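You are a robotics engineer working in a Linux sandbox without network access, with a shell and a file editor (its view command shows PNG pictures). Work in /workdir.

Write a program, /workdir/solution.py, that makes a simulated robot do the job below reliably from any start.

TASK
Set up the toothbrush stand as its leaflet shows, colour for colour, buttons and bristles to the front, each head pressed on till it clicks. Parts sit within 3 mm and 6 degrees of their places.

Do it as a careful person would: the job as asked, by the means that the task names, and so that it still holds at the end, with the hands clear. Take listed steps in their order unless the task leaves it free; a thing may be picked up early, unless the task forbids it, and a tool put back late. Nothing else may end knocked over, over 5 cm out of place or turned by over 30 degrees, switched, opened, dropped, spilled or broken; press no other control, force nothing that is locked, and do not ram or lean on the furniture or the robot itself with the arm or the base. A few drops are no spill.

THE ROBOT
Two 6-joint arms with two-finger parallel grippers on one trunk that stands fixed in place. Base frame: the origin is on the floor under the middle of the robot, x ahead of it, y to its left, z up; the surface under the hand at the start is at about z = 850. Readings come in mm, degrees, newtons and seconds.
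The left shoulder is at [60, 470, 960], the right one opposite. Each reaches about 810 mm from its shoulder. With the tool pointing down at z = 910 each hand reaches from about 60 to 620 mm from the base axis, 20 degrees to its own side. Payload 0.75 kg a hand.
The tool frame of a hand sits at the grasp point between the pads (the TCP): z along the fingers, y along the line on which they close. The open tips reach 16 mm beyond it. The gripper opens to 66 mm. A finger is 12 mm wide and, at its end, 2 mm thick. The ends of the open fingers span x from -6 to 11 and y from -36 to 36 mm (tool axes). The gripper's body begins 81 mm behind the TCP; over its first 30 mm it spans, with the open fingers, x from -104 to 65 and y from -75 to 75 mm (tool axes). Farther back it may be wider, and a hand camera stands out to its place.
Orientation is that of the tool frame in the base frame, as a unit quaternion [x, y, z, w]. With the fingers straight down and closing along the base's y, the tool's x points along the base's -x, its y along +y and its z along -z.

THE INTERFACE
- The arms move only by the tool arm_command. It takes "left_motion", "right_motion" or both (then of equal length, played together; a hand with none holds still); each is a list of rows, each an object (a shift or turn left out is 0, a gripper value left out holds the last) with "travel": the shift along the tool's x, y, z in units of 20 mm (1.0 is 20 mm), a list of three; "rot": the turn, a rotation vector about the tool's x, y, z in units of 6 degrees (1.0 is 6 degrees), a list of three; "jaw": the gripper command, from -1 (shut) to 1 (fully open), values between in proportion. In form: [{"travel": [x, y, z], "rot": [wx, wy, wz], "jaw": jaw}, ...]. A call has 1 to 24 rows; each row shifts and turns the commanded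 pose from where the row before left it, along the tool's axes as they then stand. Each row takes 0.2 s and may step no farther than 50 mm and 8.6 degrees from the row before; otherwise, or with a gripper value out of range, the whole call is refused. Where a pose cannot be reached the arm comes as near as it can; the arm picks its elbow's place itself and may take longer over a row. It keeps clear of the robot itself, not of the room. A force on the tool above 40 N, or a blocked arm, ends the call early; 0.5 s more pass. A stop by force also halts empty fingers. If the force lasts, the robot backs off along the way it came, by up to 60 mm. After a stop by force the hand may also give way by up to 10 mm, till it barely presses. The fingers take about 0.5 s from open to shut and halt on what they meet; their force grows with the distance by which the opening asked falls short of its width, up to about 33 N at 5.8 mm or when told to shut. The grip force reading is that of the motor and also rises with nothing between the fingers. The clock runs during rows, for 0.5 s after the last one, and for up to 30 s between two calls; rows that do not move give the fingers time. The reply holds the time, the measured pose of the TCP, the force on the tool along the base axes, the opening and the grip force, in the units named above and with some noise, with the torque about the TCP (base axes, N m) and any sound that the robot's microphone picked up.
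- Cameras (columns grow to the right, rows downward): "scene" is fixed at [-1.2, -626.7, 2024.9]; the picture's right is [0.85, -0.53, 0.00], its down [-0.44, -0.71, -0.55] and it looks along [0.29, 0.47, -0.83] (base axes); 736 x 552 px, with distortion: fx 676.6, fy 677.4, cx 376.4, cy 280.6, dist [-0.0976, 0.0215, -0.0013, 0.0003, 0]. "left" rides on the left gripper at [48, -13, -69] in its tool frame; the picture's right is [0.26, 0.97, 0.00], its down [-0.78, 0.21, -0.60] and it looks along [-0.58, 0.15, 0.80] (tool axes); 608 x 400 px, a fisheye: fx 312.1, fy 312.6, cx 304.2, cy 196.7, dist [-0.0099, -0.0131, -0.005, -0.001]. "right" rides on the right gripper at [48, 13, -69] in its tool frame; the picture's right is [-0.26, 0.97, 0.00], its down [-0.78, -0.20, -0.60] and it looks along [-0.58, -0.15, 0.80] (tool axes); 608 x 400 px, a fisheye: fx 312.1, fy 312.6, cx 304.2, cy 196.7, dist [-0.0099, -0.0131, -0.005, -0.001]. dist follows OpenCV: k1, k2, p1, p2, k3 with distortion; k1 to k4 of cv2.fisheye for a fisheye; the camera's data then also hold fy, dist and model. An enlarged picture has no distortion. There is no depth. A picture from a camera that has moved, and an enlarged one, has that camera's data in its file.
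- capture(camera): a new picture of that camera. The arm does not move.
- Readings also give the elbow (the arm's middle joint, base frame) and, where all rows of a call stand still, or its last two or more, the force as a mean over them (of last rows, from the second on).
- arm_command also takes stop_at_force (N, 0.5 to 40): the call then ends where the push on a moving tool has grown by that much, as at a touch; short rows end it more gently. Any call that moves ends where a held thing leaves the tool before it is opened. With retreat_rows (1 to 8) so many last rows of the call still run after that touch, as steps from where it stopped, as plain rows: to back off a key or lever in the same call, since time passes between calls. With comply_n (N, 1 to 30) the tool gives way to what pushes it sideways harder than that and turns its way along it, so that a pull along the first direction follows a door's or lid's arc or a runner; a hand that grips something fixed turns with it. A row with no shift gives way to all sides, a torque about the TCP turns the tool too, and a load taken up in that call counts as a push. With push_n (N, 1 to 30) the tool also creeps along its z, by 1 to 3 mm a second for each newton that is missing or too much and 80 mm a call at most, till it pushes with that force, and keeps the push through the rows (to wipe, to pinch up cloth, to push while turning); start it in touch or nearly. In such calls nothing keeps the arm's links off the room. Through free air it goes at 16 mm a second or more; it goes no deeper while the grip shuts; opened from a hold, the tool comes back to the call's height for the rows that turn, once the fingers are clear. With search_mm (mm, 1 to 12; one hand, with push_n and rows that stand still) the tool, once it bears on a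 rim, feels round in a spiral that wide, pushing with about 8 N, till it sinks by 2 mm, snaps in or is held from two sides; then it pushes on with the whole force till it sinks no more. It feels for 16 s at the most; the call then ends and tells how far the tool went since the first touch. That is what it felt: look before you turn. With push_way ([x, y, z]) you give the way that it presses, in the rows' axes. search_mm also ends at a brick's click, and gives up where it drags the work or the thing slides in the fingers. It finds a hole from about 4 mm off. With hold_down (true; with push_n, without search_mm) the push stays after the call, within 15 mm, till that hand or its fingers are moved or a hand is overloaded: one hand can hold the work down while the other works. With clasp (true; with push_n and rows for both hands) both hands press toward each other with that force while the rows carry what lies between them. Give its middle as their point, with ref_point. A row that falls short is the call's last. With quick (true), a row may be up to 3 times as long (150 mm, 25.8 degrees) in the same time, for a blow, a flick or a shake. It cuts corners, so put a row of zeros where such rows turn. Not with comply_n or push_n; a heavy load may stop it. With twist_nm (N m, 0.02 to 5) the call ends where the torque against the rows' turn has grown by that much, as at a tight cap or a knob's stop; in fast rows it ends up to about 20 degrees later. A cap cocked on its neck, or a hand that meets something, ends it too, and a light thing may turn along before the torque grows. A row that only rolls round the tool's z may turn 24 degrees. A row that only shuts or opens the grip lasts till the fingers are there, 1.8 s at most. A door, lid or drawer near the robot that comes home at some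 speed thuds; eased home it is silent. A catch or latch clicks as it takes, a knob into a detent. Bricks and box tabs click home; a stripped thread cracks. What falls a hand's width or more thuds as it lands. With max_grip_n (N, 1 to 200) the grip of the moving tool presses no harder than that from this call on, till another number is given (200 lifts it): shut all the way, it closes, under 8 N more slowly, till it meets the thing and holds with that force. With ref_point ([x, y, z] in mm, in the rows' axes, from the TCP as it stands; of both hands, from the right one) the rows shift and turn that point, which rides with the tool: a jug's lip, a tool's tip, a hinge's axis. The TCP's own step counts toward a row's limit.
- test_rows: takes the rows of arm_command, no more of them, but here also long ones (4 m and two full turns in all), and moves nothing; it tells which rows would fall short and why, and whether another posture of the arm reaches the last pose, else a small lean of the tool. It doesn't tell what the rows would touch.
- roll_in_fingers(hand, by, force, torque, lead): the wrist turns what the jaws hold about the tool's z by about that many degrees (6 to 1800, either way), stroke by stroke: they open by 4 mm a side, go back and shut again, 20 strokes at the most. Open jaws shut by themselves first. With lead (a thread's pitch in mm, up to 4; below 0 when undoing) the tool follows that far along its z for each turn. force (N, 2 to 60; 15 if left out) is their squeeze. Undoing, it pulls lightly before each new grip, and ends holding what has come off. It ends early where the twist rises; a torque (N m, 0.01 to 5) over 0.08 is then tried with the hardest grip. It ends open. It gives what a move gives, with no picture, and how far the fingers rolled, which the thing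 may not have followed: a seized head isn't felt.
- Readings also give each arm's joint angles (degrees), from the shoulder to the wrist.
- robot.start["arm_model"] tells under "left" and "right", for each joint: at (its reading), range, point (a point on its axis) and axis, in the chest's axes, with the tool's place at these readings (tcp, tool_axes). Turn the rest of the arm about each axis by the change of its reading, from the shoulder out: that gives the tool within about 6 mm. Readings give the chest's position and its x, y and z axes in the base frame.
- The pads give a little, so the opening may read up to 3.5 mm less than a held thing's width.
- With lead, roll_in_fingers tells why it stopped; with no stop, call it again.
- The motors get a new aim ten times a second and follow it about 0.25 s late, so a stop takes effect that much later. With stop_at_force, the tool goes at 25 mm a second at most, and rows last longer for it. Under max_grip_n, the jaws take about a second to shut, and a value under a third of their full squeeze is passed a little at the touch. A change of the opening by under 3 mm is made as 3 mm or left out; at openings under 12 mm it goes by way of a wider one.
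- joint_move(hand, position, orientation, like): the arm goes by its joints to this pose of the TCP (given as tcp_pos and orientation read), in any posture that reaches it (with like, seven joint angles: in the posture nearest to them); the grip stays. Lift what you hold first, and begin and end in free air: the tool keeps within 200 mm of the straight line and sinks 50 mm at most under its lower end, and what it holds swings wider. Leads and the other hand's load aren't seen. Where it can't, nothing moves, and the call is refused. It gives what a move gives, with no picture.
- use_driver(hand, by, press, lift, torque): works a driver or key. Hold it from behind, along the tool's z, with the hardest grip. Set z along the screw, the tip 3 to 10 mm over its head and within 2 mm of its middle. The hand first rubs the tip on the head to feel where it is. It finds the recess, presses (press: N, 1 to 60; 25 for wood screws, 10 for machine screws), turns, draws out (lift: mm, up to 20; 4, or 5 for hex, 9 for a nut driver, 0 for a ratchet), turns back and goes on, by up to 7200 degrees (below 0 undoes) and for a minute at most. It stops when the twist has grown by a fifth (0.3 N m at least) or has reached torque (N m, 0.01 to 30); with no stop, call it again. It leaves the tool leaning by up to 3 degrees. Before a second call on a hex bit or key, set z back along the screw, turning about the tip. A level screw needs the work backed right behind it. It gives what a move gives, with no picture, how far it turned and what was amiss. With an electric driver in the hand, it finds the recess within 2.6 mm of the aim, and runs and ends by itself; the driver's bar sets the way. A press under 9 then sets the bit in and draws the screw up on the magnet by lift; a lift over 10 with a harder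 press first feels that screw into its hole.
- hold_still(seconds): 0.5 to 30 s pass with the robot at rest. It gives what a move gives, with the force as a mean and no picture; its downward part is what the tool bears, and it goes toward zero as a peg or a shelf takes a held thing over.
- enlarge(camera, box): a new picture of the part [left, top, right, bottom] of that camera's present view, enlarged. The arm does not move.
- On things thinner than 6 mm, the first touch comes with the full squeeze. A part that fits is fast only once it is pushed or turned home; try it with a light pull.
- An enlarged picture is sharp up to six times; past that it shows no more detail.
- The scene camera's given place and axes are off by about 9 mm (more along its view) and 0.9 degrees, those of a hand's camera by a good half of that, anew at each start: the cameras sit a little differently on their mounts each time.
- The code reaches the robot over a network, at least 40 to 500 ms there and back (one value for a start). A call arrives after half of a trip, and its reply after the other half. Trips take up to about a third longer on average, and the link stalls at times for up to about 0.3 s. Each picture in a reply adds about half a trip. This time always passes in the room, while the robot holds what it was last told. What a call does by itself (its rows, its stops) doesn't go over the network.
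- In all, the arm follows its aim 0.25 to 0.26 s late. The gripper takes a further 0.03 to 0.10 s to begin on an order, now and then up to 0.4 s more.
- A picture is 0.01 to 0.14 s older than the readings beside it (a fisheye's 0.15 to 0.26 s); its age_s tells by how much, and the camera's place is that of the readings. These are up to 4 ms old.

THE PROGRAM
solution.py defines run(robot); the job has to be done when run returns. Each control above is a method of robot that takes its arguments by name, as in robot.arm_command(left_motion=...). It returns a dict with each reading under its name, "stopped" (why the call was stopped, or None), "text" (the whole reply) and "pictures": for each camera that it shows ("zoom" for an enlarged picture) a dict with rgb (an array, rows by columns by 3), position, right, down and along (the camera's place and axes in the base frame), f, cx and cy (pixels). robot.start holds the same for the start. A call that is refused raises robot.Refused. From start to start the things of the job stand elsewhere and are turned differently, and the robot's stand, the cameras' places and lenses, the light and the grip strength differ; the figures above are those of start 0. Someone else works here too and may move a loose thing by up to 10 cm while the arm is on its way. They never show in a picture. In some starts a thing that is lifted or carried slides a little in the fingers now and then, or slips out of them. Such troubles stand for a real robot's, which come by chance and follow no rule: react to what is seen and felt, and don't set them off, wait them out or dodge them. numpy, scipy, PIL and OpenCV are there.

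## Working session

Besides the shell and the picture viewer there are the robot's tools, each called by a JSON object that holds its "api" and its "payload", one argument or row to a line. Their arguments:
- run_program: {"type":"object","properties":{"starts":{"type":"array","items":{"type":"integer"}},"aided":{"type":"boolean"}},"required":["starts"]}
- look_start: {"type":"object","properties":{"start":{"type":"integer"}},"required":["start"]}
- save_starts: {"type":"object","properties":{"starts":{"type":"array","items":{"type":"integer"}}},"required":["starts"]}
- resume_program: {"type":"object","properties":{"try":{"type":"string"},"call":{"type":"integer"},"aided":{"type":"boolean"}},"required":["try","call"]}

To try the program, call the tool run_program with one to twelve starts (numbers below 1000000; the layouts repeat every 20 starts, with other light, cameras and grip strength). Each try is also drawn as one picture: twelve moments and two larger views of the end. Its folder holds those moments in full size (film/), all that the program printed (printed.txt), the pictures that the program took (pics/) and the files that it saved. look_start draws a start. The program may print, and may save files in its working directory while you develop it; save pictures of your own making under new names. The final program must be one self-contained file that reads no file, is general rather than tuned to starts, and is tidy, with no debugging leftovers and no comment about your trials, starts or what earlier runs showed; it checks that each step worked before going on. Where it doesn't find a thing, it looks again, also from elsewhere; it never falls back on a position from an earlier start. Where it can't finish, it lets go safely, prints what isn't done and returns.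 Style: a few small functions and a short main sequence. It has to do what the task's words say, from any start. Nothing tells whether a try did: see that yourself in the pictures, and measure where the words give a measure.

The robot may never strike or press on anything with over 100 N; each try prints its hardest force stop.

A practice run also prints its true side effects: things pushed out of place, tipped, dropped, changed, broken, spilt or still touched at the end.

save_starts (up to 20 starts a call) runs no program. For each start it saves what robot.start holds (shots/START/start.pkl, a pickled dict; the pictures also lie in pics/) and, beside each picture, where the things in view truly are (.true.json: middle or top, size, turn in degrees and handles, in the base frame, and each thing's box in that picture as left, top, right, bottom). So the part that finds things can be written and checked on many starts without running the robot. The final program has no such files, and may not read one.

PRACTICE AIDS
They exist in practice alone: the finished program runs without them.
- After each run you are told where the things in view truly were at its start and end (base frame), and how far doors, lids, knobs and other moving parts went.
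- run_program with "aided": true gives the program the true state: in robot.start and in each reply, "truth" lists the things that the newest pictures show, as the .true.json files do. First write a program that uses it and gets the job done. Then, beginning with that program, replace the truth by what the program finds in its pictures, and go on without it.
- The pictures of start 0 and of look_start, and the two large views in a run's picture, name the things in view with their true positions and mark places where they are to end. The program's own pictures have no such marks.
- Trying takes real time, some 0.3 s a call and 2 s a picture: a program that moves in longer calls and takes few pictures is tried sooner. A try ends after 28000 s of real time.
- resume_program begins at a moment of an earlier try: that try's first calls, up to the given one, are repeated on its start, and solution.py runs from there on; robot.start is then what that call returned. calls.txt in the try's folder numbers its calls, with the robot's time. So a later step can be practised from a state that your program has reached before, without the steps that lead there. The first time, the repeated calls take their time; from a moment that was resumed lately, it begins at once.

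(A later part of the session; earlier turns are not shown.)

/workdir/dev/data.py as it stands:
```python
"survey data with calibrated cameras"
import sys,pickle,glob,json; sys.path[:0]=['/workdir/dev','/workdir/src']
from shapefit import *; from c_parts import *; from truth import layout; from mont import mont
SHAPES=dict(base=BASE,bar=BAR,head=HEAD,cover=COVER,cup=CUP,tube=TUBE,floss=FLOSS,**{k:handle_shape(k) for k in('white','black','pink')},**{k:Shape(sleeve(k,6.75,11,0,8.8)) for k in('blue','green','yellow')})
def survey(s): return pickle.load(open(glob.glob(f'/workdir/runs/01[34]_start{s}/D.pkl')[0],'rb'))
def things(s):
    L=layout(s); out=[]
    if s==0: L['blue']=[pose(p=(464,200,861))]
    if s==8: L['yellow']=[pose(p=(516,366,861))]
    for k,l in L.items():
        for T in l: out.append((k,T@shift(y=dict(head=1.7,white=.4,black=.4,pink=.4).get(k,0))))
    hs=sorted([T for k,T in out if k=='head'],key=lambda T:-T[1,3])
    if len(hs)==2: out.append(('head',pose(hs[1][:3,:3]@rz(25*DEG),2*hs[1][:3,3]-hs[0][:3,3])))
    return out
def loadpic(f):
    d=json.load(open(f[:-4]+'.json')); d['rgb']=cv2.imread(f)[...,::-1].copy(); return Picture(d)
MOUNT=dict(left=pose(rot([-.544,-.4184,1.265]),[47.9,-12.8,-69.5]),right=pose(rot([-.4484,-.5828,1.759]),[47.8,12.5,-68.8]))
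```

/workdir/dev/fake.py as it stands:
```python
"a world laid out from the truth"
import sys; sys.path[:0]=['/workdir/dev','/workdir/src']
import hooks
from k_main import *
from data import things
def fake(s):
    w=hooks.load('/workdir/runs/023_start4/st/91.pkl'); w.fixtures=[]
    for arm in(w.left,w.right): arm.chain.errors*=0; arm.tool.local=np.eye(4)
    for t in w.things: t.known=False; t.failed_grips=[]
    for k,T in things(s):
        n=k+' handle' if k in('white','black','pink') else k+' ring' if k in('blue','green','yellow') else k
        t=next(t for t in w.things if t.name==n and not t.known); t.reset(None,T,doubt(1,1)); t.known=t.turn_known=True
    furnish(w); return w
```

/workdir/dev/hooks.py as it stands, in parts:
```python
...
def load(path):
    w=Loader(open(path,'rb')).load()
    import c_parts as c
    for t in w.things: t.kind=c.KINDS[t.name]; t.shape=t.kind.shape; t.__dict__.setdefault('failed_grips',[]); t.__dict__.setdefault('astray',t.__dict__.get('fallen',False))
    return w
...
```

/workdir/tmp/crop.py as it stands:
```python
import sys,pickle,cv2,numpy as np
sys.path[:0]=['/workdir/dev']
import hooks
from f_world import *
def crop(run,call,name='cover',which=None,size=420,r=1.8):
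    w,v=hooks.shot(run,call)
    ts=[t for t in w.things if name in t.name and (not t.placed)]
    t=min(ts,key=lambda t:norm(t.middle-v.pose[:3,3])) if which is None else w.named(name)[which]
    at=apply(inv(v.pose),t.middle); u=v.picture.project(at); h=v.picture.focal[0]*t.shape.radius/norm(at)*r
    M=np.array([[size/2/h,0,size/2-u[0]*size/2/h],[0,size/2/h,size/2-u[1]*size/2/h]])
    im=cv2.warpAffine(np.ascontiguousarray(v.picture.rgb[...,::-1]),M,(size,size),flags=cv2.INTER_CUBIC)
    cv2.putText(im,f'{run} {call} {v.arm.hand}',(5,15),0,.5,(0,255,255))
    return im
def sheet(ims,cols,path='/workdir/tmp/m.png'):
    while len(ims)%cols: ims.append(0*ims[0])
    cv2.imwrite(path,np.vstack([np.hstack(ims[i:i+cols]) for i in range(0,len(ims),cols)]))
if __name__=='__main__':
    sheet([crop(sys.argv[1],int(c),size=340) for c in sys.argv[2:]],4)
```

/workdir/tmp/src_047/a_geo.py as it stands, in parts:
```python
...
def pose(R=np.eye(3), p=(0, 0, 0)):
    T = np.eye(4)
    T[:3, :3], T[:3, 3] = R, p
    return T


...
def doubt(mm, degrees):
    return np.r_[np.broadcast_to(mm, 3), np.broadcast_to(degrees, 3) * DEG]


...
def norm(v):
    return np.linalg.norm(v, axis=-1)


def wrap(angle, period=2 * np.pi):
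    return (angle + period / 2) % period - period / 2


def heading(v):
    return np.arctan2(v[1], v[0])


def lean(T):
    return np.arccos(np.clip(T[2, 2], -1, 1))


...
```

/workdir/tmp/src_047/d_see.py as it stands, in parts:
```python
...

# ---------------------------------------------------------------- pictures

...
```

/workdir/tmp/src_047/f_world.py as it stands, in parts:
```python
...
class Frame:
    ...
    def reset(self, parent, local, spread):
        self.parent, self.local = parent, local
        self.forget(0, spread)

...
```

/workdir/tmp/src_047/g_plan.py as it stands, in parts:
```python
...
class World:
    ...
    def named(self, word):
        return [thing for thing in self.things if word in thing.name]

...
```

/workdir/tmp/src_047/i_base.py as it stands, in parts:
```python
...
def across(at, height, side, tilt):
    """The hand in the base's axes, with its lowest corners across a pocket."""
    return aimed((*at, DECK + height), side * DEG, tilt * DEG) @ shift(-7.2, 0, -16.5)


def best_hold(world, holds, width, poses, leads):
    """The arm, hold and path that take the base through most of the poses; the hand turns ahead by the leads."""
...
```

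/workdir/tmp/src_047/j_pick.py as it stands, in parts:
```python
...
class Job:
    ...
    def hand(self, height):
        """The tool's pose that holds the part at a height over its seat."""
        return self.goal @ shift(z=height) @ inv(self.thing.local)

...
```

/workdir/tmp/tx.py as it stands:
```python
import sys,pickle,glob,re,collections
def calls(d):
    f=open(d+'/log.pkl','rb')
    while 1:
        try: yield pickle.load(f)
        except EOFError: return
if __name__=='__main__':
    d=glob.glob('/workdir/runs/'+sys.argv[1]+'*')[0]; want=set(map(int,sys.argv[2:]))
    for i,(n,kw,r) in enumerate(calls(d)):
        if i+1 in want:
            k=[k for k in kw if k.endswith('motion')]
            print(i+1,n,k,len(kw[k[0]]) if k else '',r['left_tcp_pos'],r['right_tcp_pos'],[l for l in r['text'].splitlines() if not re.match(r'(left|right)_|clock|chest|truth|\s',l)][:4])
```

```bash
cd /workdir; cat > tmp/oor.py <<'E'
import sys,glob,re; sys.path[:0]=['/workdir/tmp']
from tx import calls
for d in sorted(glob.glob('/workdir/runs/04[0-8]*')):
    try: cs=list(calls(d))
    except FileNotFoundError: continue
    for i,(n,kw,r) in enumerate(cs):
        ls=[l for l in r['text'].splitlines() if 'reach' in l or 'short' in l]
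        if ls: 
            k=[k for k in kw if k.endswith('motion')]
            print(d[-12:],i+1,n,k,len(kw[k[0]]) if k else '',r['left_tcp_pos'],r['right_tcp_pos'],ls[0][:420])
E
python tmp/oor.py | head -50
```

```text
/043_start52 844 arm_command ['right_motion'] 5 [167.9, 59.7, 1164.5] [316.1, 84.2, 1122.8] right hand out of reach, approached as far as the arm can: row 1 (row 1: the arm is stretched; short by 3.0 mm and 0.0 degrees)
/043_start52 845 arm_command ['right_motion'] 5 [167.9, 59.7, 1164.5] [316.9, 84.9, 1120.6] right hand out of reach, approached as far as the arm can: row 3 (row 3: the arm is stretched; short by 4.0 mm and 0.0 degrees)
/043_start52 846 arm_command ['right_motion'] 5 [167.9, 59.7, 1164.5] [317.6, 86.4, 1117.0] right hand out of reach, approached as far as the arm can: row 3 (row 3: the arm is stretched; short by 3.0 mm and 0.0 degrees)
/043_start52 848 arm_command ['right_motion'] 5 [167.9, 59.7, 1164.5] [320.8, 89.7, 1115.4] right hand out of reach, approached as far as the arm can: row 4 (row 4: the arm is stretched; short by 4.0 mm and 0.0 degrees)
/043_start52 850 arm_command ['right_motion'] 3 [167.8, 59.6, 1164.5] [321.2, 92.9, 1115.2] right hand out of reach, approached as far as the arm can: row 1 (row 1: the arm is stretched; short by 3.0 mm and 0.0 degrees)
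/043_start52 859 arm_command ['right_motion'] 6 [167.8, 59.6, 1164.5] [316.6, 78.0, 1149.5] right hand out of reach, approached as far as the arm can: row 4 (row 4: the arm is stretched; short by 9.0 mm and 0.0 degrees)
/046_start79 650 arm_command ['left_motion'] 3 [341.1, 370.1, 959.2] [356.4, 224.4, 948.8] left hand out of reach, approached as far as the arm can: row 1 (row 1: joint 6 at its end (1 is at the shoulder); short by 3.0 mm and 0.0 degrees)
/046_start79 653 arm_command ['left_motion'] 3 [339.3, 368.8, 958.7] [356.4, 224.4, 948.8] left hand out of reach, approached as far as the arm can: row 1 (row 1: joint 6 at its end (1 is at the shoulder); short by 3.0 mm and 0.0 degrees)
/046_start79 655 arm_command ['left_motion'] 3 [339.2, 367.9, 958.4] [356.5, 224.4, 948.8] left hand out of reach, approached as far as the arm can: row 2 (row 2: joint 6 at its end (1 is at the shoulder); short by 3.0 mm and 0.0 degrees)
/046_start79 657 arm_command ['left_motion'] 3 [338.3, 367.9, 958.3] [356.5, 224.4, 948.8] left hand out of reach, approached as far as the arm can: row 2 (row 2: joint 6 at its end (1 is at the shoulder); short by 4.0 mm and 0.0 degrees)
/046_start79 659 arm_command ['left_motion'] 3 [338.4, 367.2, 958.1] [356.5, 224.4, 948.9] left hand out of reach, approached as far as the arm can: row 2 (row 2: joint 6 at its end (1 is at the shoulder); short by 3.0 mm and 0.0 degrees)
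/046_start79 661 arm_command ['left_motion'] 3 [338.4, 366.6, 957.9] [356.5, 224.4, 948.9] left hand out of reach, approached as far as the arm can: row 2 (row 2: joint 6 at its end (1 is at the shoulder); short by 4.0 mm and 0.0 degrees)
/046_start79 706 arm_command ['left_motion'] 3 [344.2, 363.0, 957.9] [292.2, 236.9, 925.2] left hand out of reach, approached as far as the arm can: row 1 (row 1: joint 6 at its end (1 is at the shoulder); short by 3.0 mm and 0.0 degrees)
/046_start79 708 arm_command ['left_motion'] 3 [343.0, 363.4, 957.8] [292.2, 236.9, 925.2] left hand out of reach, approached as far as the arm can: row 2 (row 2: joint 6 at its end (1 is at the shoulder); short by 3.0 mm and 0.0 degrees)
/046_start79 710 arm_command ['left_motion'] 3 [342.7, 362.9, 957.5] [292.2, 237.0, 925.2] left hand out of reach, approached as far as the arm can: row 2 (row 2: joint 6 at its end (1 is at the shoulder); short by 3.0 mm and 0.0 degrees)
/046_start79 712 arm_command ['left_motion'] 3 [341.9, 362.6, 957.6] [292.2, 237.0, 925.2] left hand out of reach, approached as far as the arm can: row 2 (row 2: joint 6 at its end (1 is at the shoulder); short by 3.0 mm and 0.0 degrees)
/046_start79 737 arm_command ['left_motion'] 4 [348.0, 365.0, 956.7] [350.5, 223.4, 938.2] left hand out of reach, approached as far as the arm can: row 2 (row 2: joint 6 at its end (1 is at the shoulder); short by 4.0 mm and 0.0 degrees)
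/046_start79 739 arm_command ['left_motion'] 4 [346.7, 364.2, 956.4] [350.5, 223.3, 938.1] left hand out of reach, approached as far as the arm can: row 1 (row 1: joint 6 at its end (1 is at the shoulder); short by 4.0 mm and 0.0 degrees)
/046_start79 744 arm_command ['left_motion'] 3 [347.7, 363.2, 956.1] [350.5, 223.3, 938.0] left hand out of reach, approached as far as the arm can: row 1 (row 1: joint 6 at its end (1 is at the shoulder); short by 3.0 mm and 0.0 degrees)
/046_start79 747 arm_command ['left_motion'] 3 [350.6, 363.0, 956.4] [350.5, 223.3, 938.0] left hand out of reach, approached as far as the arm can: row 1 (row 1: joint 6 at its end (1 is at the shoulder); short by 3.0 mm and 0.0 degrees)
/046_start79 749 arm_command ['left_motion'] 3 [349.7, 362.4, 956.1] [350.4, 223.3, 937.9] left hand out of reach, approached as far as the arm can: row 2 (row 2: joint 6 at its end (1 is at the shoulder); short by 3.0 mm and 0.0 degrees)
/046_start79 752 arm_command ['left_motion'] 3 [349.9, 360.3, 955.8] [350.4, 223.2, 937.9] left hand out of reach, approached as far as the arm can: row 1 (row 1: joint 6 at its end (1 is at the shoulder); short by 3.0 mm and 0.0 degrees)
/046_start79 754 arm_command ['left_motion'] 3 [349.1, 359.0, 955.6] [350.4, 223.2, 937.9] left hand out of reach, approached as far as the arm can: row 2 (row 2: joint 6 at its end (1 is at the shoulder); short by 4.0 mm and 0.0 degrees)
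/046_start79 756 arm_command ['left_motion'] 3 [349.3, 358.7, 955.5] [350.4, 223.2, 937.9] left hand out of reach, approached as far as the arm can: row 2 (row 2: joint 6 at its end (1 is at the shoulder); short by 3.0 mm and 0.0 degrees)
/046_start79 758 arm_command ['left_motion'] 3 [349.3, 358.4, 955.4] [350.4, 223.2, 937.9] left hand out of reach, approached as far as the arm can: row 2 (row 2: joint 6 at its end (1 is at the shoulder); short by 4.0 mm and 0.0 degrees)
/046_start79 760 arm_command ['left_motion'] 3 [349.1, 358.1, 956.2] [350.4, 223.2, 937.9] left hand out of reach, approached as far as the arm can: row 2 (row 2: joint 6 at its end (1 is at the shoulder); short by 4.0 mm and 0.0 degrees)
/046_start79 771 arm_command ['left_motion'] 4 [358.6, 364.0, 956.4] [359.4, 222.6, 951.0] left hand out of reach, approached as far as the arm can: row 3 (row 3: joint 6 at its end (1 is at the shoulder); short by 4.0 mm and 0.0 degrees)
/046_start79 773 arm_command ['left_motion'] 4 [356.3, 363.6, 956.4] [359.4, 222.7, 951.0] left hand out of reach, approached as far as the arm can: row 2 (row 2: joint 6 at its end (1 is at the shoulder); short by 3.0 mm and 0.0 degrees)
/046_start79 775 arm_command ['left_motion'] 4 [355.3, 363.0, 956.3] [359.4, 222.7, 951.1] left hand out of reach, approached as far as the arm can: row 1 (row 1: joint 6 at its end (1 is at the shoulder); short by 3.0 mm and 0.0 degrees)
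/046_start79 777 arm_command ['left_motion'] 4 [354.8, 361.9, 956.1] [359.4, 222.8, 951.1] left hand out of reach, approached as far as the arm can: row 2 (row 2: joint 6 at its end (1 is at the shoulder); short by 4.0 mm and 0.0 degrees)
/046_start79 779 arm_command ['left_motion'] 4 [354.2, 361.5, 955.8] [359.3, 222.8, 951.1] left hand out of reach, approached as far as the arm can: row 1 (row 1: joint 6 at its end (1 is at the shoulder); short by 4.0 mm and 0.0 degrees)
/046_start79 781 arm_command ['left_motion'] 4 [354.4, 360.8, 956.1] [359.3, 222.8, 951.1] left hand out of reach, approached as far as the arm can: row 1 (row 1: joint 6 at its end (1 is at the shoulder); short by 4.0 mm and 0.0 degrees)
/046_start79 783 arm_command ['left_motion'] 4 [354.8, 360.4, 956.0] [359.3, 222.8, 951.1] left hand out of reach, approached as far as the arm can: row 1 (row 1: joint 6 at its end (1 is at the shoulder); short by 3.0 mm and 0.0 degrees)
/046_start79 785 arm_command ['left_motion'] 4 [354.9, 359.9, 955.4] [359.3, 222.9, 951.1] left hand out of reach, approached as far as the arm can: row 1 (row 1: joint 6 at its end (1 is at the shoulder); short by 4.0 mm and 0.0 degrees)
/046_start79 787 arm_command ['left_motion'] 4 [354.9, 359.7, 955.4] [359.3, 222.9, 951.0] left hand out of reach, approached as far as the arm can: row 1 (row 1: joint 6 at its end (1 is at the shoulder); short by 4.0 mm and 0.0 degrees)
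/046_start79 791 arm_command ['left_motion'] 3 [355.2, 359.2, 955.7] [359.3, 222.9, 951.0] left hand out of reach, approached as far as the arm can: row 2 (row 2: joint 6 at its end (1 is at the shoulder); short by 4.0 mm and 0.0 degrees)
/046_start79 793 arm_command ['left_motion'] 3 [356.1, 359.4, 955.9] [358.8, 222.7, 950.6] left hand out of reach, approached as far as the arm can: row 2 (row 2: joint 6 at its end (1 is at the shoulder); short by 4.0 mm and 0.0 degrees)
/046_start79 797 arm_command ['left_motion'] 3 [356.4, 359.2, 955.7] [358.9, 222.7, 950.7] left hand out of reach, approached as far as the arm can: row 1 (row 1: joint 6 at its end (1 is at the shoulder); short by 3.0 mm and 0.0 degrees)
/046_start79 799 arm_command ['left_motion'] 3 [356.2, 359.7, 955.6] [358.9, 222.8, 950.8] left hand out of reach, approached as far as the arm can: row 2 (row 2: joint 6 at its end (1 is at the shoulder); short by 3.0 mm and 0.0 degrees)
/046_start79 801 arm_command ['left_motion'] 3 [356.4, 360.1, 955.8] [359.0, 222.8, 950.9] left hand out of reach, approached as far as the arm can: row 2 (row 2: joint 6 at its end (1 is at the shoulder); short by 4.0 mm and 0.0 degrees)
/046_start79 803 arm_command ['left_motion'] 3 [356.2, 360.2, 955.7] [359.0, 222.8, 950.9] left hand out of reach, approached as far as the arm can: row 2 (row 2: joint 6 at its end (1 is at the shoulder); short by 3.0 mm and 0.0 degrees)
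/046_start79 805 arm_command ['left_motion'] 3 [356.3, 360.6, 955.5] [359.0, 222.8, 951.0] left hand out of reach, approached as far as the arm can: row 2 (row 2: joint 6 at its end (1 is at the shoulder); short by 4.0 mm and 0.0 degrees)
/046_start79 807 arm_command ['left_motion'] 3 [356.1, 361.1, 955.3] [359.0, 222.8, 951.0] left hand out of reach, approached as far as the arm can: row 2 (row 2: joint 6 at its end (1 is at the shoulder); short by 4.0 mm and 0.0 degrees)
/046_start79 809 arm_command ['left_motion'] 3 [355.7, 360.7, 955.2] [359.0, 222.8, 951.1] left hand out of reach, approached as far as the arm can: row 2 (row 2: joint 6 at its end (1 is at the shoulder); short by 3.0 mm and 0.0 degrees)
/046_start79 828 arm_command ['left_motion'] 4 [358.0, 358.7, 954.1] [336.5, 225.6, 943.4] left hand out of reach, approached as far as the arm can: row 2 (row 2: joint 6 at its end (1 is at the shoulder); short by 4.0 mm and 0.0 degrees)
/046_start79 830 arm_command ['left_motion'] 4 [356.8, 358.5, 954.0] [336.5, 225.6, 943.7] left hand out of reach, approached as far as the arm can: row 1 (row 1: joint 6 at its end (1 is at the shoulder); short by 3.0 mm and 0.0 degrees)
/046_start79 832 arm_command ['left_motion'] 4 [356.0, 358.2, 954.1] [336.4, 225.7, 944.0] left hand out of reach, approached as far as the arm can: row 1 (row 1: joint 6 at its end (1 is at the shoulder); short by 4.0 mm and 0.0 degrees)
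/046_start79 834 arm_command ['left_motion'] 4 [355.7, 357.9, 954.0] [336.4, 225.7, 944.3] left hand out of reach, approached as far as the arm can: row 1 (row 1: joint 6 at its end (1 is at the shoulder); short by 4.0 mm and 0.0 degrees)
/046_start79 838 arm_command ['left_motion'] 3 [355.4, 357.3, 953.5] [336.4, 225.6, 944.9] left hand out of reach, approached as far as the arm can: row 1 (row 1: joint 6 at its end (1 is at the shoulder); short by 4.0 mm and 0.0 degrees)
/046_start79 845 arm_command ['left_motion'] 3 [356.9, 356.9, 954.1] [336.4, 225.5, 945.0] left hand out of reach, approached as far as the arm can: row 1 (row 1: joint 6 at its end (1 is at the shoulder); short by 4.0 mm and 0.0 degrees)
```

```bash
cd /workdir; python tmp/oor.py | grep -v start79 | grep -v start52 | cut -c1-330 | sed 's/arm_command//; s/ hand out of reach, approached as far as the arm can//' | head -30; python - <<'E'
import sys; sys.path[:0]=['/workdir/tmp']
from tx import calls
cs=list(calls('/workdir/runs/048_start108'))
import re
for i,(n,kw,r) in enumerate(cs):
    if 'other arm' in r['text']:
        for j in range(i-1,i+5):
            n,kw,r=cs[j]; k=[k for k in kw if k.endswith('motion')]
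            print(j+1,n,k,len(kw[k[0]]) if k else '',r['left_tcp_pos'],r['right_tcp_pos'],r['left_elbow'],r['right_elbow'],r['stopped'])
        print(cs[i][2]['text']); break
E
```

```text
048_start108 1452  ['right_motion'] 10 [307.4, -121.1, 945.2] [421.3, -201.0, 884.7] right: row 7 (row 7: the arm would meet the other arm; short by 6.0 mm and 0.0 degrees)
048_start108 1453  ['left_motion'] 24 [307.3, -120.2, 944.6] [421.3, -200.1, 885.4] left: row 1 (row 1: the arm would meet the other arm; short by 16.0 mm and 1.0 degrees)
048_start108 1454  ['left_motion'] 17 [311.6, -106.8, 937.3] [421.3, -200.0, 885.4] left: row 1 (row 1: the arm would meet the other arm; short by 6.0 mm and 1.0 degrees)
048_start108 1458  ['left_motion'] 24 [310.5, -208.0, 940.6] [356.2, -278.1, 982.1] left: row 3 (row 3: joint 2 at its end (1 is at the shoulder); short by 32.0 mm and 2.0 degrees)
1451 arm_command ['right_motion'] 2 [307.3, -121.2, 945.4] [435.1, -223.5, 868.6] [103.1, 230.7, 1145.9] [206.1, -283.1, 1153.1] None
1452 arm_command ['right_motion'] 10 [307.4, -121.1, 945.2] [421.3, -201.0, 884.7] [103.1, 230.7, 1145.9] [196.1, -276.1, 1153.0] None
1453 arm_command ['left_motion'] 24 [307.3, -120.2, 944.6] [421.3, -200.1, 885.4] [103.1, 230.7, 1145.9] [196.1, -276.1, 1153.0] None
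1454 arm_command ['left_motion'] 17 [311.6, -106.8, 937.3] [421.3, -200.0, 885.4] [106.0, 238.2, 1153.8] [196.1, -276.1, 1153.0] None
1455 arm_command ['right_motion'] 24 [312.8, -105.1, 940.9] [362.0, -274.0, 977.1] [106.1, 240.0, 1156.1] [43.0, -482.8, 1265.0] None
1456 arm_command ['right_motion'] 7 [312.9, -105.1, 941.1] [356.4, -278.0, 982.3] [106.1, 240.0, 1156.1] [29.9, -492.0, 1264.0] None
clock: 2159.7
left_tcp_pos: [307.4, -121.1, 945.2]
left_orientation: [0.19, 0.854, -0.106, 0.473]
left_force: [-1.4, 1.2, 0.4]
left_wrist_torque: [0.01, -0.04, 0.04]
left_gripper_width: 34.3
left_gripper_force: 0.2
left_joint angles: [79.7, 41.4, 0.0, 67.0, -63.2, 50.7, 88.2]
left_elbow: [103.1, 230.7, 1145.9]
right_tcp_pos: [421.3, -201.0, 884.7]
right_orientation: [0.482, 0.756, -0.216, 0.386]
right_force: [-1.9, -3.3, -0.3]
right_wrist_torque: [0.07, -0.13, 0.06]
right_gripper_width: 34.8
right_gripper_force: 0.0
right_joint angles: [55.0, 39.6, 0.0, 79.7, -45.1, 90.7, 132.1]
right_elbow: [196.1, -276.1, 1153.0]
right hand out of reach, approached as far as the arm can: row 7 (row 7: the arm would meet the other arm; short by 6.0 mm and 0.0 degrees)
right joints allow a turn about the tool's z of: [40.0, -90.0]
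chest position: [0.0, 0.1, 959.8]
chest axes: [[1.0, 0.0, 0.0], [0.0, 1.0, 0.0], [0.0, 0.0, 1.0]]
```

```bash
cd /workdir; grep -E "\] (base|stroke|plan|MARK faced|LOST|AGAIN)" runs/048_start108/log.txt | cut -c1-130 | head -90; for d in runs/048*; do echo $d $(grep -E "\] base " $d/log.txt | tail -1) $(grep -E "plan (cover|head)" $d/log.txt | awk '{print substr($3,1,1) substr($4,1,1) $5}' | tr '\n' ' ') again $(grep -c AGAIN $d/log.txt); done
```

```text
[28] stroke right 0 25 10 10
[50] base [431.6  21.4 850. ] 12.854973073901448
[50] stroke right 0 40 5 21
[70] base [431.5  23.1 850. ] 10.47843521592599
[70] stroke right 0 32 3 21
[84] base [431.6  23.2 850. ] 10.560631264878166
[84] stroke right 0 32 3 21
[98] base [431.6  23.4 850. ] 10.610433814408463
[98] stroke right 0 32 3 21
[115] base [431.1  22.3 850. ] 9.689104627768955
[115] stroke right 0 32 3 21
[135] base [431.   21.7 850. ] 9.265418295721382
[135] stroke right 0 32 3 21
[155] base [430.7  21.3 850. ] 8.54657621471291
[155] stroke right 0 32 3 21
[162] base [472.2  54.8 850. ] 8.347693129322966
[162] stroke left -100 25 12 12
[186] base [419.9  29.  850. ] 11.251395104987672
[186] stroke left 0 40 21 21
[204] base [422.7  30.4 850. ] -2.686879388009001
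[204] stroke left 0 32 21 21
[220] base [424.1  33.  850.1] -15.527638732430498
[220] stroke left 0 32 21 21
[236] base [426.3  34.7 850. ] -28.22926966697685
[236] stroke left 0 25 21 21
[254] base [428.4  37.6 850. ] -40.82253211456645
[254] stroke left 0 25 18 18
[274] base [429.3  41.3 850. ] -53.245865052907995
[274] stroke left 0 25 15 15
[295] base [431.1  43.9 850. ] -63.038064583477464
[295] stroke left 0 25 6 6
[312] base [425.   29.9 850.1] -60.83516891033611
[312] stroke right 180 25 13 13
[334] base [425.1  25.3 850. ] -75.07761046298548
[334] stroke left 0 25 13 13
[353] base [370.6  21.  850.2] -75.56511583387486
[353] MARK faced cpu 22
[355] plan bar left 1.5 (((0, 13, 25, 12, 90), (1, 13, 25, 12, 90)), 0)
[397] plan pink handle left 0.3 (((0, 62, 50, 7.0, 350), (1, 62, 50, 7.0, 350)), 0)
[450] plan white handle left 0.3 (((0, 114, 55, 7.0, 70), (1, 114, 55, 7.0, 70)), 0)
[499] plan black handle left 0.7 (((0, 114, 35, 7.0, 90), (1, 114, 35, 7.0, 90)), 0)
[561] plan green ring left 1.0 (((0, 4.8, 35, 11.5, 0), (1, 4.8, 35, 11.5, 10)), 10)
[607] plan yellow ring left 0.9 (((0, 4.8, 25, 11.5, 110), (1, 4.8, 25, 11.5, 350)), 240)
[655] plan blue ring left 0.9 (((0, 4.8, 30, 11.5, 90), (1, 4.8, 30, 11.5, 330)), 240)
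[732] plan head left 2.2 (((0, 16, 45, 7.0, 67.5), (1, 16, 45, 7.0, 67.5)), 0)
[794] plan head right 2.1 (((0, 16, 45, 7.0, 112.5), (1, 16, 45, 7.0, 112.5)), 0)
[858] plan head right 3.6 (((0, 16, 35, 7.0, 157.5), (1, 16, 35, 7.0, 157.5)), 0)
[952] plan cover right 0.4 (((0, 17, 30, 9, 180), (1, 17, 30, 9, 270)), 90)
[995] plan cover left 1.2 (((0, 17, 45, 9, 180), (1, 17, 45, 9, 90)), 270)
[1049] plan cover right 2.2 (((0, 17, 50, 9, 180), (1, 17, 50, 9, 90)), 270)
[1111] plan cover right 3.0 (((0, 17, 30, 9, 0), (1, 17, 30, 9, 90)), 90)
[1154] AGAIN
[1167] AGAIN
[1180] AGAIN
[1220] AGAIN
[1252] AGAIN
[1276] AGAIN
[1295] AGAIN
[1296] LOST the cover doesn't go in
[1331] AGAIN
[1355] AGAIN
[1379] AGAIN
[1399] AGAIN
[1418] AGAIN
[1457] plan cover right 2.7 (((0, 17, 35, 9, 90), (1, 17, 35, 9, 90)), 0)
[1470] LOST the cover has moved
runs/048_start100 [217] base [321.4 -6.8 850. ] -83.82856652181839 hr2.3 hr3.9 hr2.6 cr1.1 cr0.4 cr0.7 again 0
runs/048_start103 [195] base [358.4 -38.9 850.1] -87.72137454258437 hr2.2 hr2.5 hr3.6 cr0.7 cr0.6 cr0.6 again 0
runs/048_start108 [353] base [370.6 21. 850.2] -75.56511583387486 hl2.2 hr2.1 hr3.6 cr0.4 cl1.2 cr2.2 cr3.0 cr2.7 again 12
runs/048_start110 [125] base [422.8 -1.8 850. ] 74.45434721911634 again 0
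runs/048_start112 [231] base [313.1 30.8 850.1] -85.2544358754373 hr2.4 hr2.4 hr2.1 cr3.1 cr0.4 cr1.1 again 0
runs/048_start113 [158] base [363.6 -21. 850. ] -90.93376823287437 hr2.3 hr2.3 hr3.7 cr1.5 cr0.6 cr0.3 again 1
runs/048_start114 [250] base [351.1 20.2 850.2] -83.6408433054638 hr2.4 hr2.2 hr2.1 cr1.9 cl1.2 cr0.9 cr1.2 again 1
runs/048_start115 [108] base [305.9 -91.5 850. ] -90.90858424397398 hr2.3 hr2.3 hr2.8 cr0.5 cr0.5 cr0.8 again 0
runs/048_start117 [287] base [360.9 -10.4 850. ] -96.92424371941138 hr2.3 hr4.4 hr2.5 cr1.1 cr0.4 cr0.5 again 16
runs/048_start119 [297] base [347.5 25.2 850. ] -84.33160741053227 hr2.7 hr2.1 hr2.6 hr1.6 hr2.4 cr0.3 cl1.9 cr0.7 cr4.4 again 1
```

```bash
cd /workdir; export OMP_NUM_THREADS=1 OPENBLAS_NUM_THREADS=1; cat tmp/pl4.py | head -50; sed -n '/^\[155\] stroke/,/^\[162\] stroke/p' runs/048_start108/log.txt | cut -c1-160
```

```text
import sys; sys.path[:0]=['/workdir/dev']
from fake import *
import k_main,time
out=[]
def detail(j):
    o=[]; w=j.world; arm=j.arm
    for E,T in ((settled(j.thing.pose),)*2,(j.goal@shift(z=j.way.drop),)*2):
        T=E@j.grip; path=[arm.joints(P) for P in (T,T@shift(z=-20),T@shift(z=-45),shift(z=j.way.clear-j.way.drop+10)@T)]; wd=min(j.width+MARGIN,66)
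        obs=[(t.name,t.shape,t.pose) for t in w.things if t is not j.thing]+[('fix%d'%i,*f) for i,f in enumerate(w.fixtures)]+[('self',j.thing.shape,E)]
        g=sorted((w.room(arm,path[:3] if n=='self' else path,wd,[(s,P)],floor=0).min(),n) for n,s,P in obs)[:2]
        o.append('az%.0f s%.1f '%(heading(T[:,2])/DEG,max(map(strain,path)))+','.join('%s %.0f'%(hooks.short(n),d) for d,n in g))
    return '[h%s t%s '%j.chosen[1][0][1:3]+' | '.join(o)+']'
def do(j):
    out.append('%s%s%.1f'%(j.thing.name[0],j.arm.hand[0].upper(),j.cost)+(detail(j) if j.cost>float(sys.argv[2]) else '')); j.thing.reset(j.host,j.seat,doubt(1,1)); j.thing.placed=j.host is not None; return True
Job.carry=Job.do=do; Job.check=lambda j:None; k_main.locate=lambda w,t:None; k_main.turn_base=lambda w:None; k_main.true_up=lambda w,h:None
k_main.slide_base=lambda w,p:w.base.reset(None,pose(rz(FACING),p),doubt(1,1))
for s in eval(sys.argv[1]):
    w=fake(s); out.clear(); t=time.time()
    try: face_base(w); set_up(w)
    except Stuck as e: out.append(str(e))
    print(s,*out,'%.0fs'%(time.time()-t),flush=True)
[155] stroke right 0 32 3 21
[157]   go [507.   0. 935.] miss [-1.5  0.5  4.4] dq [ 0.14 -0.56  0.29 -0.04  0.02  0.02] F [-0.  0. -0.] w 39.9 
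[158]   spy base [471, 55, 869] y9 t0 d53
[158] view 42 r base .15/.74/s.3/z2 cup .97/.82/s.9/z1
[160]   go [506.   2. 990.] miss [-0.1  0.1 -0.1] dq [ 0.01 -0.91  1.87 -0.06 -1.19  0.53] F [-6. -8. -2.] w 39.9 
[161]   go [ 358.  -56. 1067.] miss [ 2.2  2.7 -0.9] dq [ 0.05  0.9  -1.2  -0.23  0.48 -0.22] F [3. 3. 2.] w 39.9 
[162] view 43 r base .17/.77/s.8/z1 bar .93/.84/s1.0/z0 whitH 1.00/.89/s.1/z0 blacH .92/.82/s.1/z0 tube .98/.65/s.8/z0 cup .93/.83/s1.0/z1 cove 1.00/.69/s1.0/z0
[162] base [472.2  54.8 850. ] 8.347693129322966
[162] stroke left -100 25 12 12
```

```bash
cd /workdir; export OMP_NUM_THREADS=1 OPENBLAS_NUM_THREADS=1; cat dev/fake.py; cat > tmp/tb.py <<'E'
import sys; sys.path[:0]=['/workdir/dev']
from fake import *
holds = [across(FLOSS_AT, 1.5, side, tilt) for side in (0, 180) for tilt in (10, 18, 25, 32, 40)]
for s in eval(sys.argv[1]):
    w=fake(s); y0=heading(w.base.pose[:,0]); t0=wrap(FACING-y0); bar=w.named('bar')[0]
    if norm(bar.pose[:2,3]-w.pivot[:2])<170: bar.local=w.bar_spot
    print(s,'yaw %.0f'%(y0/DEG),'pivot',w.pivot[:2].round(),'site',w.site[:2].round())
    for dx in eval(sys.argv[2]):
        o=[]
        for yaw in y0+np.sign(t0)*np.arange(0,abs(t0)-8*DEG,13*DEG):
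            w.base.reset(None,pose(rz(yaw),w.pivot+(dx,0,0)),doubt(1,1)); turn=wrap(FACING-yaw)
            turns = np.r_[np.zeros(4), np.linspace(0, min(abs(turn), 60 * DEG), int(min(abs(turn) / DEG, 60) / 4) + 2)]
            leads = np.minimum(np.minimum(5 * np.arange(len(turns)), 20) * DEG + turns / 2, 32 * DEG)
            poses = [w.base.pose @ pose(rz(np.sign(turn) * a)) for a in turns]
            try: arm,hold,path=best_hold(w,holds,39.5,poses,np.sign(turn)*leads); o.append('%s%d/%.0f'%(arm.hand[0],min(len(path),12),180-lean(hold)/DEG))
            except Stuck: o.append('--')
        print('   ',dx,*o,flush=True)
E
python tmp/tb.py "range(0,10)" "(0,-30,-60)" > tmp/tb0.txt & python tmp/tb.py "range(10,20)" "(0,-30,-60)" > tmp/tb1.txt; wait; cat tmp/tb0.txt tmp/tb1.txt
```

```text
"a world laid out from the truth"
import sys; sys.path[:0]=['/workdir/dev','/workdir/src']
import hooks
from k_main import *
from data import things
def fake(s):
    w=hooks.load('/workdir/runs/023_start4/st/91.pkl'); w.fixtures=[]
    for arm in(w.left,w.right): arm.chain.errors*=0; arm.tool.local=np.eye(4)
    for t in w.things: t.known=False; t.failed_grips=[]
    for k,T in things(s):
        n=k+' handle' if k in('white','black','pink') else k+' ring' if k in('blue','green','yellow') else k
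        t=next(t for t in w.things if t.name==n and not t.known); t.reset(None,T,doubt(1,1)); t.known=t.turn_known=True
    furnish(w); return w
0 yaw 175 pivot [373.  -1.] site [313. -14.]
    0 r12/25 l12/25 l12/25 l12/25 l12/25 l12/25 l10/25
    -30 l12/25 l12/25 l12/25 l12/25 l12/25 l12/25 l10/25
    -60 l12/25 l12/25 l12/25 l12/25 l12/25 l12/25 l10/25
1 yaw 17 pivot [369. -22.] site [309. -25.]
    0 r12/25 r12/25 r12/25 r12/25 r12/25 r12/25 r12/25 r9/25
    -30 r12/25 r12/25 r12/25 r12/25 r12/25 r12/25 r12/25 l9/25
    -60 r12/25 r12/25 r12/25 l12/25 l12/25 l12/25 l12/25 l9/25
2 yaw -6 pivot [465.  94.] site [405.  71.]
    0 l12/25 l12/25 l12/25 l12/25 l12/25 l10/25
    -30 l12/25 l12/25 l12/25 l12/25 l12/25 l10/25
    -60 l12/25 l12/25 l12/25 l12/25 l12/25 l10/25
3 yaw 163 pivot [414. -60.] site [354. -39.]
    0 r12/25 r12/25 r12/25 r12/25 r12/25 r12/25 r12/25 r9/25
    -30 r12/25 r12/25 r12/25 r12/25 r12/25 r12/25 r12/25 r9/25
    -60 r12/25 r12/25 r12/25 r12/25 r12/25 r12/25 r12/25 r9/25
4 yaw 111 pivot [414. -15.] site [354. -25.]
    0 l12/25 l12/25 l12/25 l12/10 r12/25 r12/25 r12/25 r12/25 r12/25 r12/25 r12/25 r9/25
    -30 l12/25 l12/25 l12/25 l12/18 r12/25 r12/25 r12/25 l12/25 l12/25 l12/25 l12/25 l9/25
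    -60 l12/25 l12/25 l12/25 l12/18 r12/25 r12/25 l12/25 l12/25 l12/25 l12/25 l12/25 l9/25
5 yaw 59 pivot [369.  43.] site [309.  18.]
    0 l12/25 l12/25 l12/25 l12/25 l12/25 l12/25 l12/25 l12/25 l12/25 l12/25 l10/25
    -30 l12/25 l12/25 l12/25 l12/25 l12/25 l12/25 l12/25 l12/25 l12/25 l12/25 l10/25
    -60 l12/25 l12/25 l12/25 l12/25 l12/25 l12/25 l12/25 l12/25 l12/25 l12/25 l10/25
6 yaw -180 pivot [423.  -6.] site [363. -25.]
    0 r12/25 r12/25 r12/25 r12/25 r12/25 r12/25 r8/25
    -30 r12/25 l12/25 l12/25 l12/25 l12/25 l12/25 l8/25
    -60 l12/25 l12/25 l12/25 l12/25 l12/25 l12/25 l8/25
7 yaw -143 pivot [469. -13.] site [409. -18.]
    0 r12/25 r12/25 r12/25 r9/25
    -30 r12/25 r12/25 r12/25 r9/25
    -60 r12/25 r12/25 r12/25 r9/25
8 yaw 15 pivot [421.  27.] site [361.  18.]
    0 l12/40 l12/32 l12/32 l12/32 l12/25 r12/25 r12/25 r9/25
    -30 l12/32 l12/25 l12/25 l12/25 l12/25 l12/25 l12/25 l9/25
    -60 l12/25 l12/25 l12/25 l12/25 l12/25 l12/25 l12/25 l9/25
9 yaw 171 pivot [411.  29.] site [351.  18.]
    0 l12/25 r12/25 l12/25 l12/25 l12/25 l12/25 l11/25
    -30 l12/25 l12/25 l12/25 l12/25 l12/25 l12/25 l11/25
    -60 l12/25 l12/25 l12/25 l12/25 l12/25 l12/25 l11/25
10 yaw 92 pivot [422.  -7.] site [362. -21.]
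    0 l12/25 l12/25 l12/25 l12/25 l12/25 l12/18 r12/25 r12/25 r12/25 r12/25 r12/25 r12/25 r11/25 r8/25
    -30 l12/25 l12/25 l12/25 l12/25 l12/25 l12/18 r12/25 r12/25 l12/25 l12/25 l12/25 l12/25 l11/25 l8/25
    -60 l12/25 l12/25 l12/25 l12/25 l12/25 l12/25 r12/25 l12/25 l12/25 l12/25 l12/25 l12/25 l11/25 l8/25
11 yaw -93 pivot [374.  83.] site [314.  52.]
    0
    -30
    -60
12 yaw 10 pivot [374.  43.] site [314.  18.]
    0 l12/25 l12/25 l12/25 l12/25 l12/25 l12/25 l11/25 l8/25
    -30 l12/25 l12/25 l12/25 l12/25 l12/25 l12/25 l11/25 l8/25
    -60 l12/25 l12/25 l12/25 l12/25 l12/25 l12/25 l11/25 l8/25
13 yaw -27 pivot [417. -12.] site [357. -25.]
    0 r12/18 r12/25 r12/25 r11/25 r8/25
    -30 r12/25 r12/25 r12/25 r11/25 r8/25
    -60 r12/25 r12/25 r12/25 r11/25 l8/25
14 yaw 12 pivot [415.  46.] site [355.  18.]
    0 l12/32 l12/25 l12/25 l12/25 l12/25 l12/25 l11/25 l8/25
    -30 l12/25 l12/25 l12/25 l12/25 l12/25 l12/25 l11/25 l8/25
    -60 l12/25 l12/25 l12/25 l12/25 l12/25 l12/25 l11/25 l8/25
15 yaw -59 pivot [ 369. -105.] site [309. -79.]
    0 r12/25 r10/25
    -30 r12/25 r10/25
    -60 r12/25 r10/25
16 yaw 16 pivot [373.  36.] site [313.  31.]
    0 l12/25 l12/25 l12/25 l12/25 l12/25 l12/25 l12/25 l9/25
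    -30 l12/25 l12/25 l12/25 l12/25 l12/25 l12/25 l12/25 l9/25
    -60 l12/25 l12/25 l12/25 l12/25 l12/25 l12/25 l12/25 l9/25
17 yaw 109 pivot [414.  -9.] site [354. -20.]
    0 l12/25 l12/25 l12/25 l12/10 l12/18 r12/25 r12/25 r12/25 r12/25 r12/25 r12/25 r10/25
    -30 l12/25 l12/25 l12/25 l12/18 r12/25 r12/25 r12/25 l12/25 l12/25 l12/25 l12/25 l10/25
    -60 l12/25 l12/25 l12/25 l12/25 r12/25 r12/25 l12/25 l12/25 l12/25 l12/25 l12/25 l10/25
18 yaw 162 pivot [376. -21.] site [316. -25.]
    0 r12/25 r12/25 r12/25 l12/25 l12/25 l12/25 l12/25 l10/25
    -30 r12/25 l12/25 l12/25 l12/25 l12/25 l12/25 l12/25 l10/25
    -60 l12/25 l12/25 l12/25 l12/25 l12/25 l12/25 l12/25 l10/25
19 yaw 81 pivot [415.  42.] site [355.  18.]
    0 l12/18 l12/10 r8/40 r7/40 l12/40 l12/32 l12/32 l12/25 l12/25 l12/25 l12/25 l12/25 l9/25
    -30 l12/25 l12/25 l12/25 l12/25 l12/25 l12/25 l12/25 l12/25 l12/25 l12/25 l12/25 l12/25 l9/25
    -60 l12/25 l12/25 l12/25 l12/25 l12/25 l12/25 l12/25 l12/25 l12/25 l12/25 l12/25 l12/25 l9/25
```

```bash
cd /workdir; export OMP_NUM_THREADS=1 OPENBLAS_NUM_THREADS=1; cat > tmp/edge.py <<'E'
import sys,pickle; sys.path[:0]=['/workdir/dev','/workdir/tmp']
from fake import *
from crop import sheet
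ims=[]
for s in (2,8,10,15,17,19):
    w=fake(s); d=pickle.load(open(f'/workdir/shots/{s}/start.pkl','rb'))['pictures']['scene']; im=np.ascontiguousarray(d['rgb'][...,::-1])
    R=np.array([d['right'],d['down'],d['along']]); K=np.array([[d['f'],0,d['cx']],[0,d.get('fy',d['f']),d['cy']],[0,0,1]])
    def pr(P): return cv2.projectPoints((np.array(P,float)-d['position'])@R.T,np.zeros(3),np.zeros(3),K,np.array(d['dist'],float))[0][:,0].astype(np.int32)
    for dx,c in ((0,(0,0,255)),(-50,(0,255,0)),(-100,(255,0,0))):
        cv2.polylines(im,[pr([(w.site[0]+dx,y,850) for y in range(-500,501,50)])],False,c,1,cv2.LINE_AA)
    cv2.circle(im,tuple(pr([w.site])[0]),4,(0,0,255),-1)
    cv2.putText(im,str(s),(130,110),0,1,(0,255,255),2); ims.append(im[70:,110:630])
sheet(ims,3)
E
python tmp/edge.py
```

```text
(no output)
```

View /workdir/tmp/m.png

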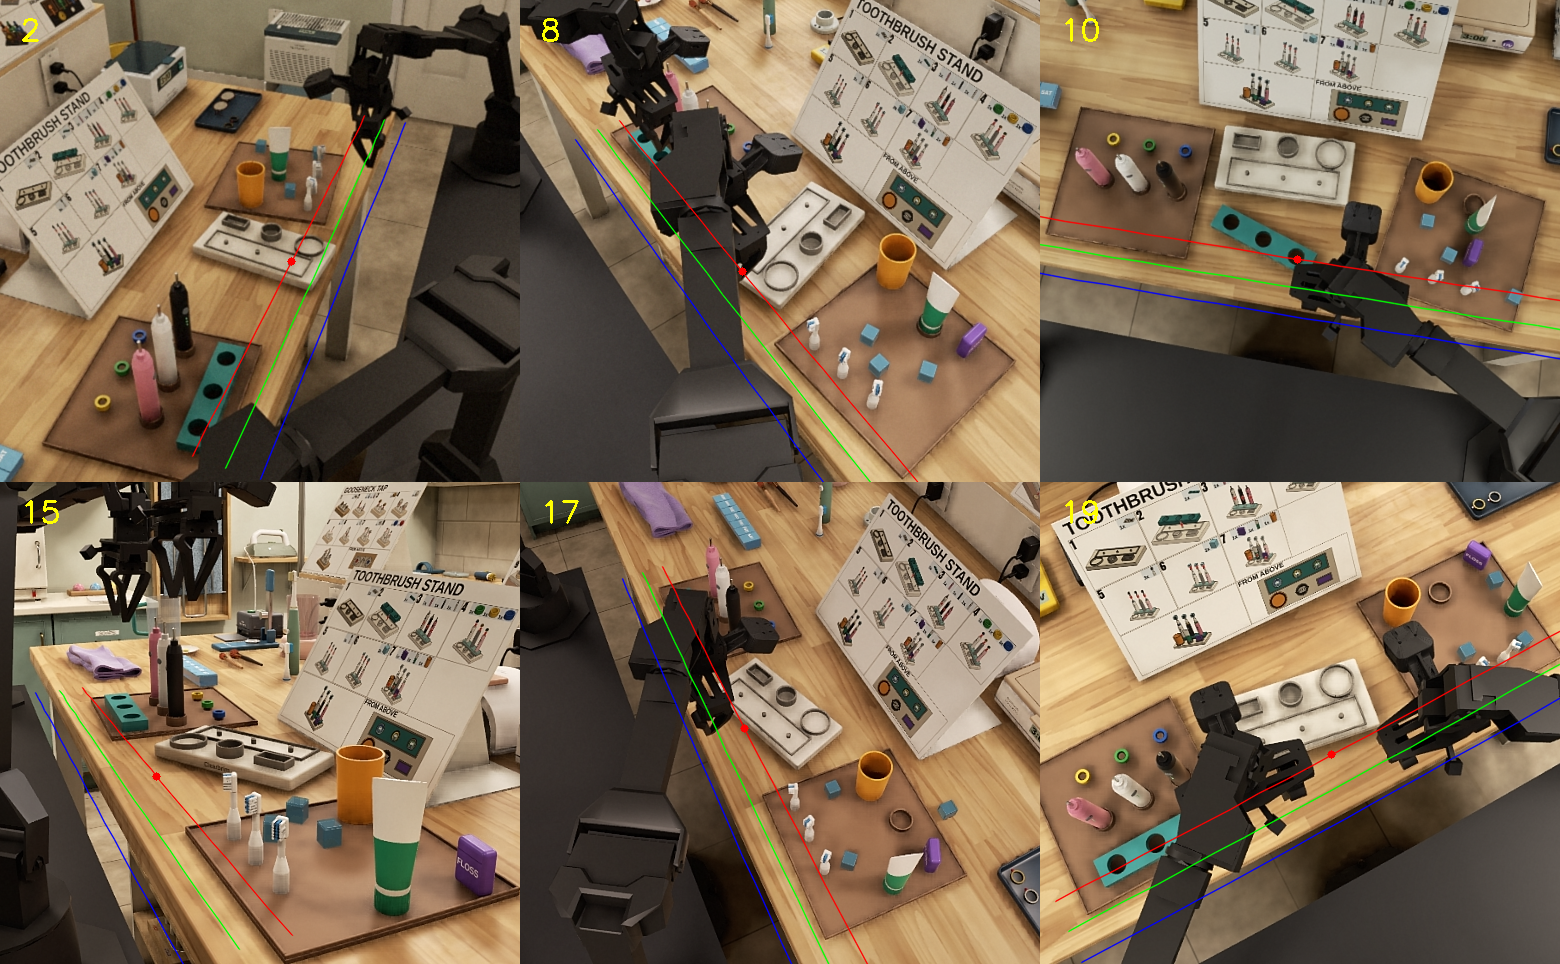

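```bash
cd /workdir; for d in runs/04[0-8]*; do [ -f $d/log.txt ] && awk -v d=$d '/\] plan /{if(n>0)printf "%s %s again=%d %s\n",d,p,n,l; p=$3 $4;n=0;l=""} /AGAIN/{n++} /LOST/{l=l $0} END{if(n>0)printf "%s %s again=%d %s\n",d,p,n,l}' $d/log.txt; done | cut -c1-150
cat > solution.py <<'E'
import pickle,sys
sys.path[:0]=['/workdir/tmp']
def run(robot):
    for rows in ([{"travel":[1,0,0]}]*3,[{"travel":[0,-2,0]}]*8,[{"travel":[-2,0,0]}]*14):
        r=robot.test_rows(left_motion=rows); print(list(r)); print(r['stopped']); print(r['text']); print('---')
E
```

```text
runs/042_start21 blackhandle again=1 
runs/042_start21 coverright again=2 
runs/042_start23 whitehandle again=7 
runs/042_start23 headleft again=2 
runs/042_start28 pinkhandle again=1 
runs/042_start28 coverright again=2 
runs/042_start28 coverright again=1 
runs/042_start28 flossright again=1 
runs/042_start33 pinkhandle again=1 
runs/042_start33 headright again=1 
runs/043_start40 flossright again=1 
runs/043_start46 blackhandle again=1 
runs/043_start46 headright again=1 
runs/043_start46 coverright again=2 
runs/043_start46 coverright again=2 
runs/043_start49 coverright again=7 [1018] LOST the cover doesn't go in
runs/043_start49 coverright again=7 [1182] LOST the cover doesn't go in
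runs/043_start49 coverright again=7 [1358] LOST the cover doesn't go in
runs/043_start49 coverright again=7 [1515] LOST the cover doesn't go in
runs/043_start49 coverright again=7 [1682] LOST the cover doesn't go in
runs/043_start49 coverright again=8 [1848] LOST the cover doesn't go in
runs/043_start51 coverright again=3 
runs/043_start51 coverright again=1 
runs/043_start52 coverright again=3 
runs/043_start52 coverright again=2 
runs/043_start52 flossright again=3 
runs/043_start54 blackhandle again=3 
runs/043_start54 coverright again=7 [1115] LOST the cover doesn't go in
runs/043_start54 coverright again=7 [1285] LOST the cover doesn't go in
runs/043_start54 coverright again=8 [1453] LOST the cover doesn't go in
runs/043_start54 coverright again=7 [1637] LOST the cover doesn't go in
runs/043_start54 coverright again=7 [1803] LOST the cover doesn't go in
runs/043_start55 flossright again=2 
runs/045_start62 blackhandle again=1 
runs/045_start62 coverleft again=2 
runs/045_start67 pinkhandle again=7 [397] LOST the pink handle doesn't go in
runs/045_start67 whitehandle again=2 
runs/045_start67 blackhandle again=1 
runs/045_start67 coverleft again=1 
runs/045_start76 barleft again=1 
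runs/045_start79 barleft again=2 
runs/046_start65 barleft again=14 [590] LOST the bar doesn't go in
runs/046_start68 whitehandle again=1 
runs/046_start68 coverleft again=1 
runs/046_start73 blackhandle again=8 [713] LOST the black handle doesn't go in
runs/046_start76 blackhandle again=1 
runs/046_start79 whitehandle again=7 [859] LOST the white handle doesn't go in
runs/046_start79 whitehandle again=7 [1298] LOST the white handle doesn't go in
runs/046_start79 whitehandle again=14 [1689] LOST the white handle doesn't go in
runs/048_start108 coverright again=12 [1296] LOST the cover doesn't go in
runs/048_start113 blackhandle again=1 
runs/048_start114 pinkhandle again=1 
runs/048_start117 coverright again=2 
runs/048_start117 coverright again=14 [1252] LOST the cover doesn't go in
runs/048_start119 blackhandle again=1 
```

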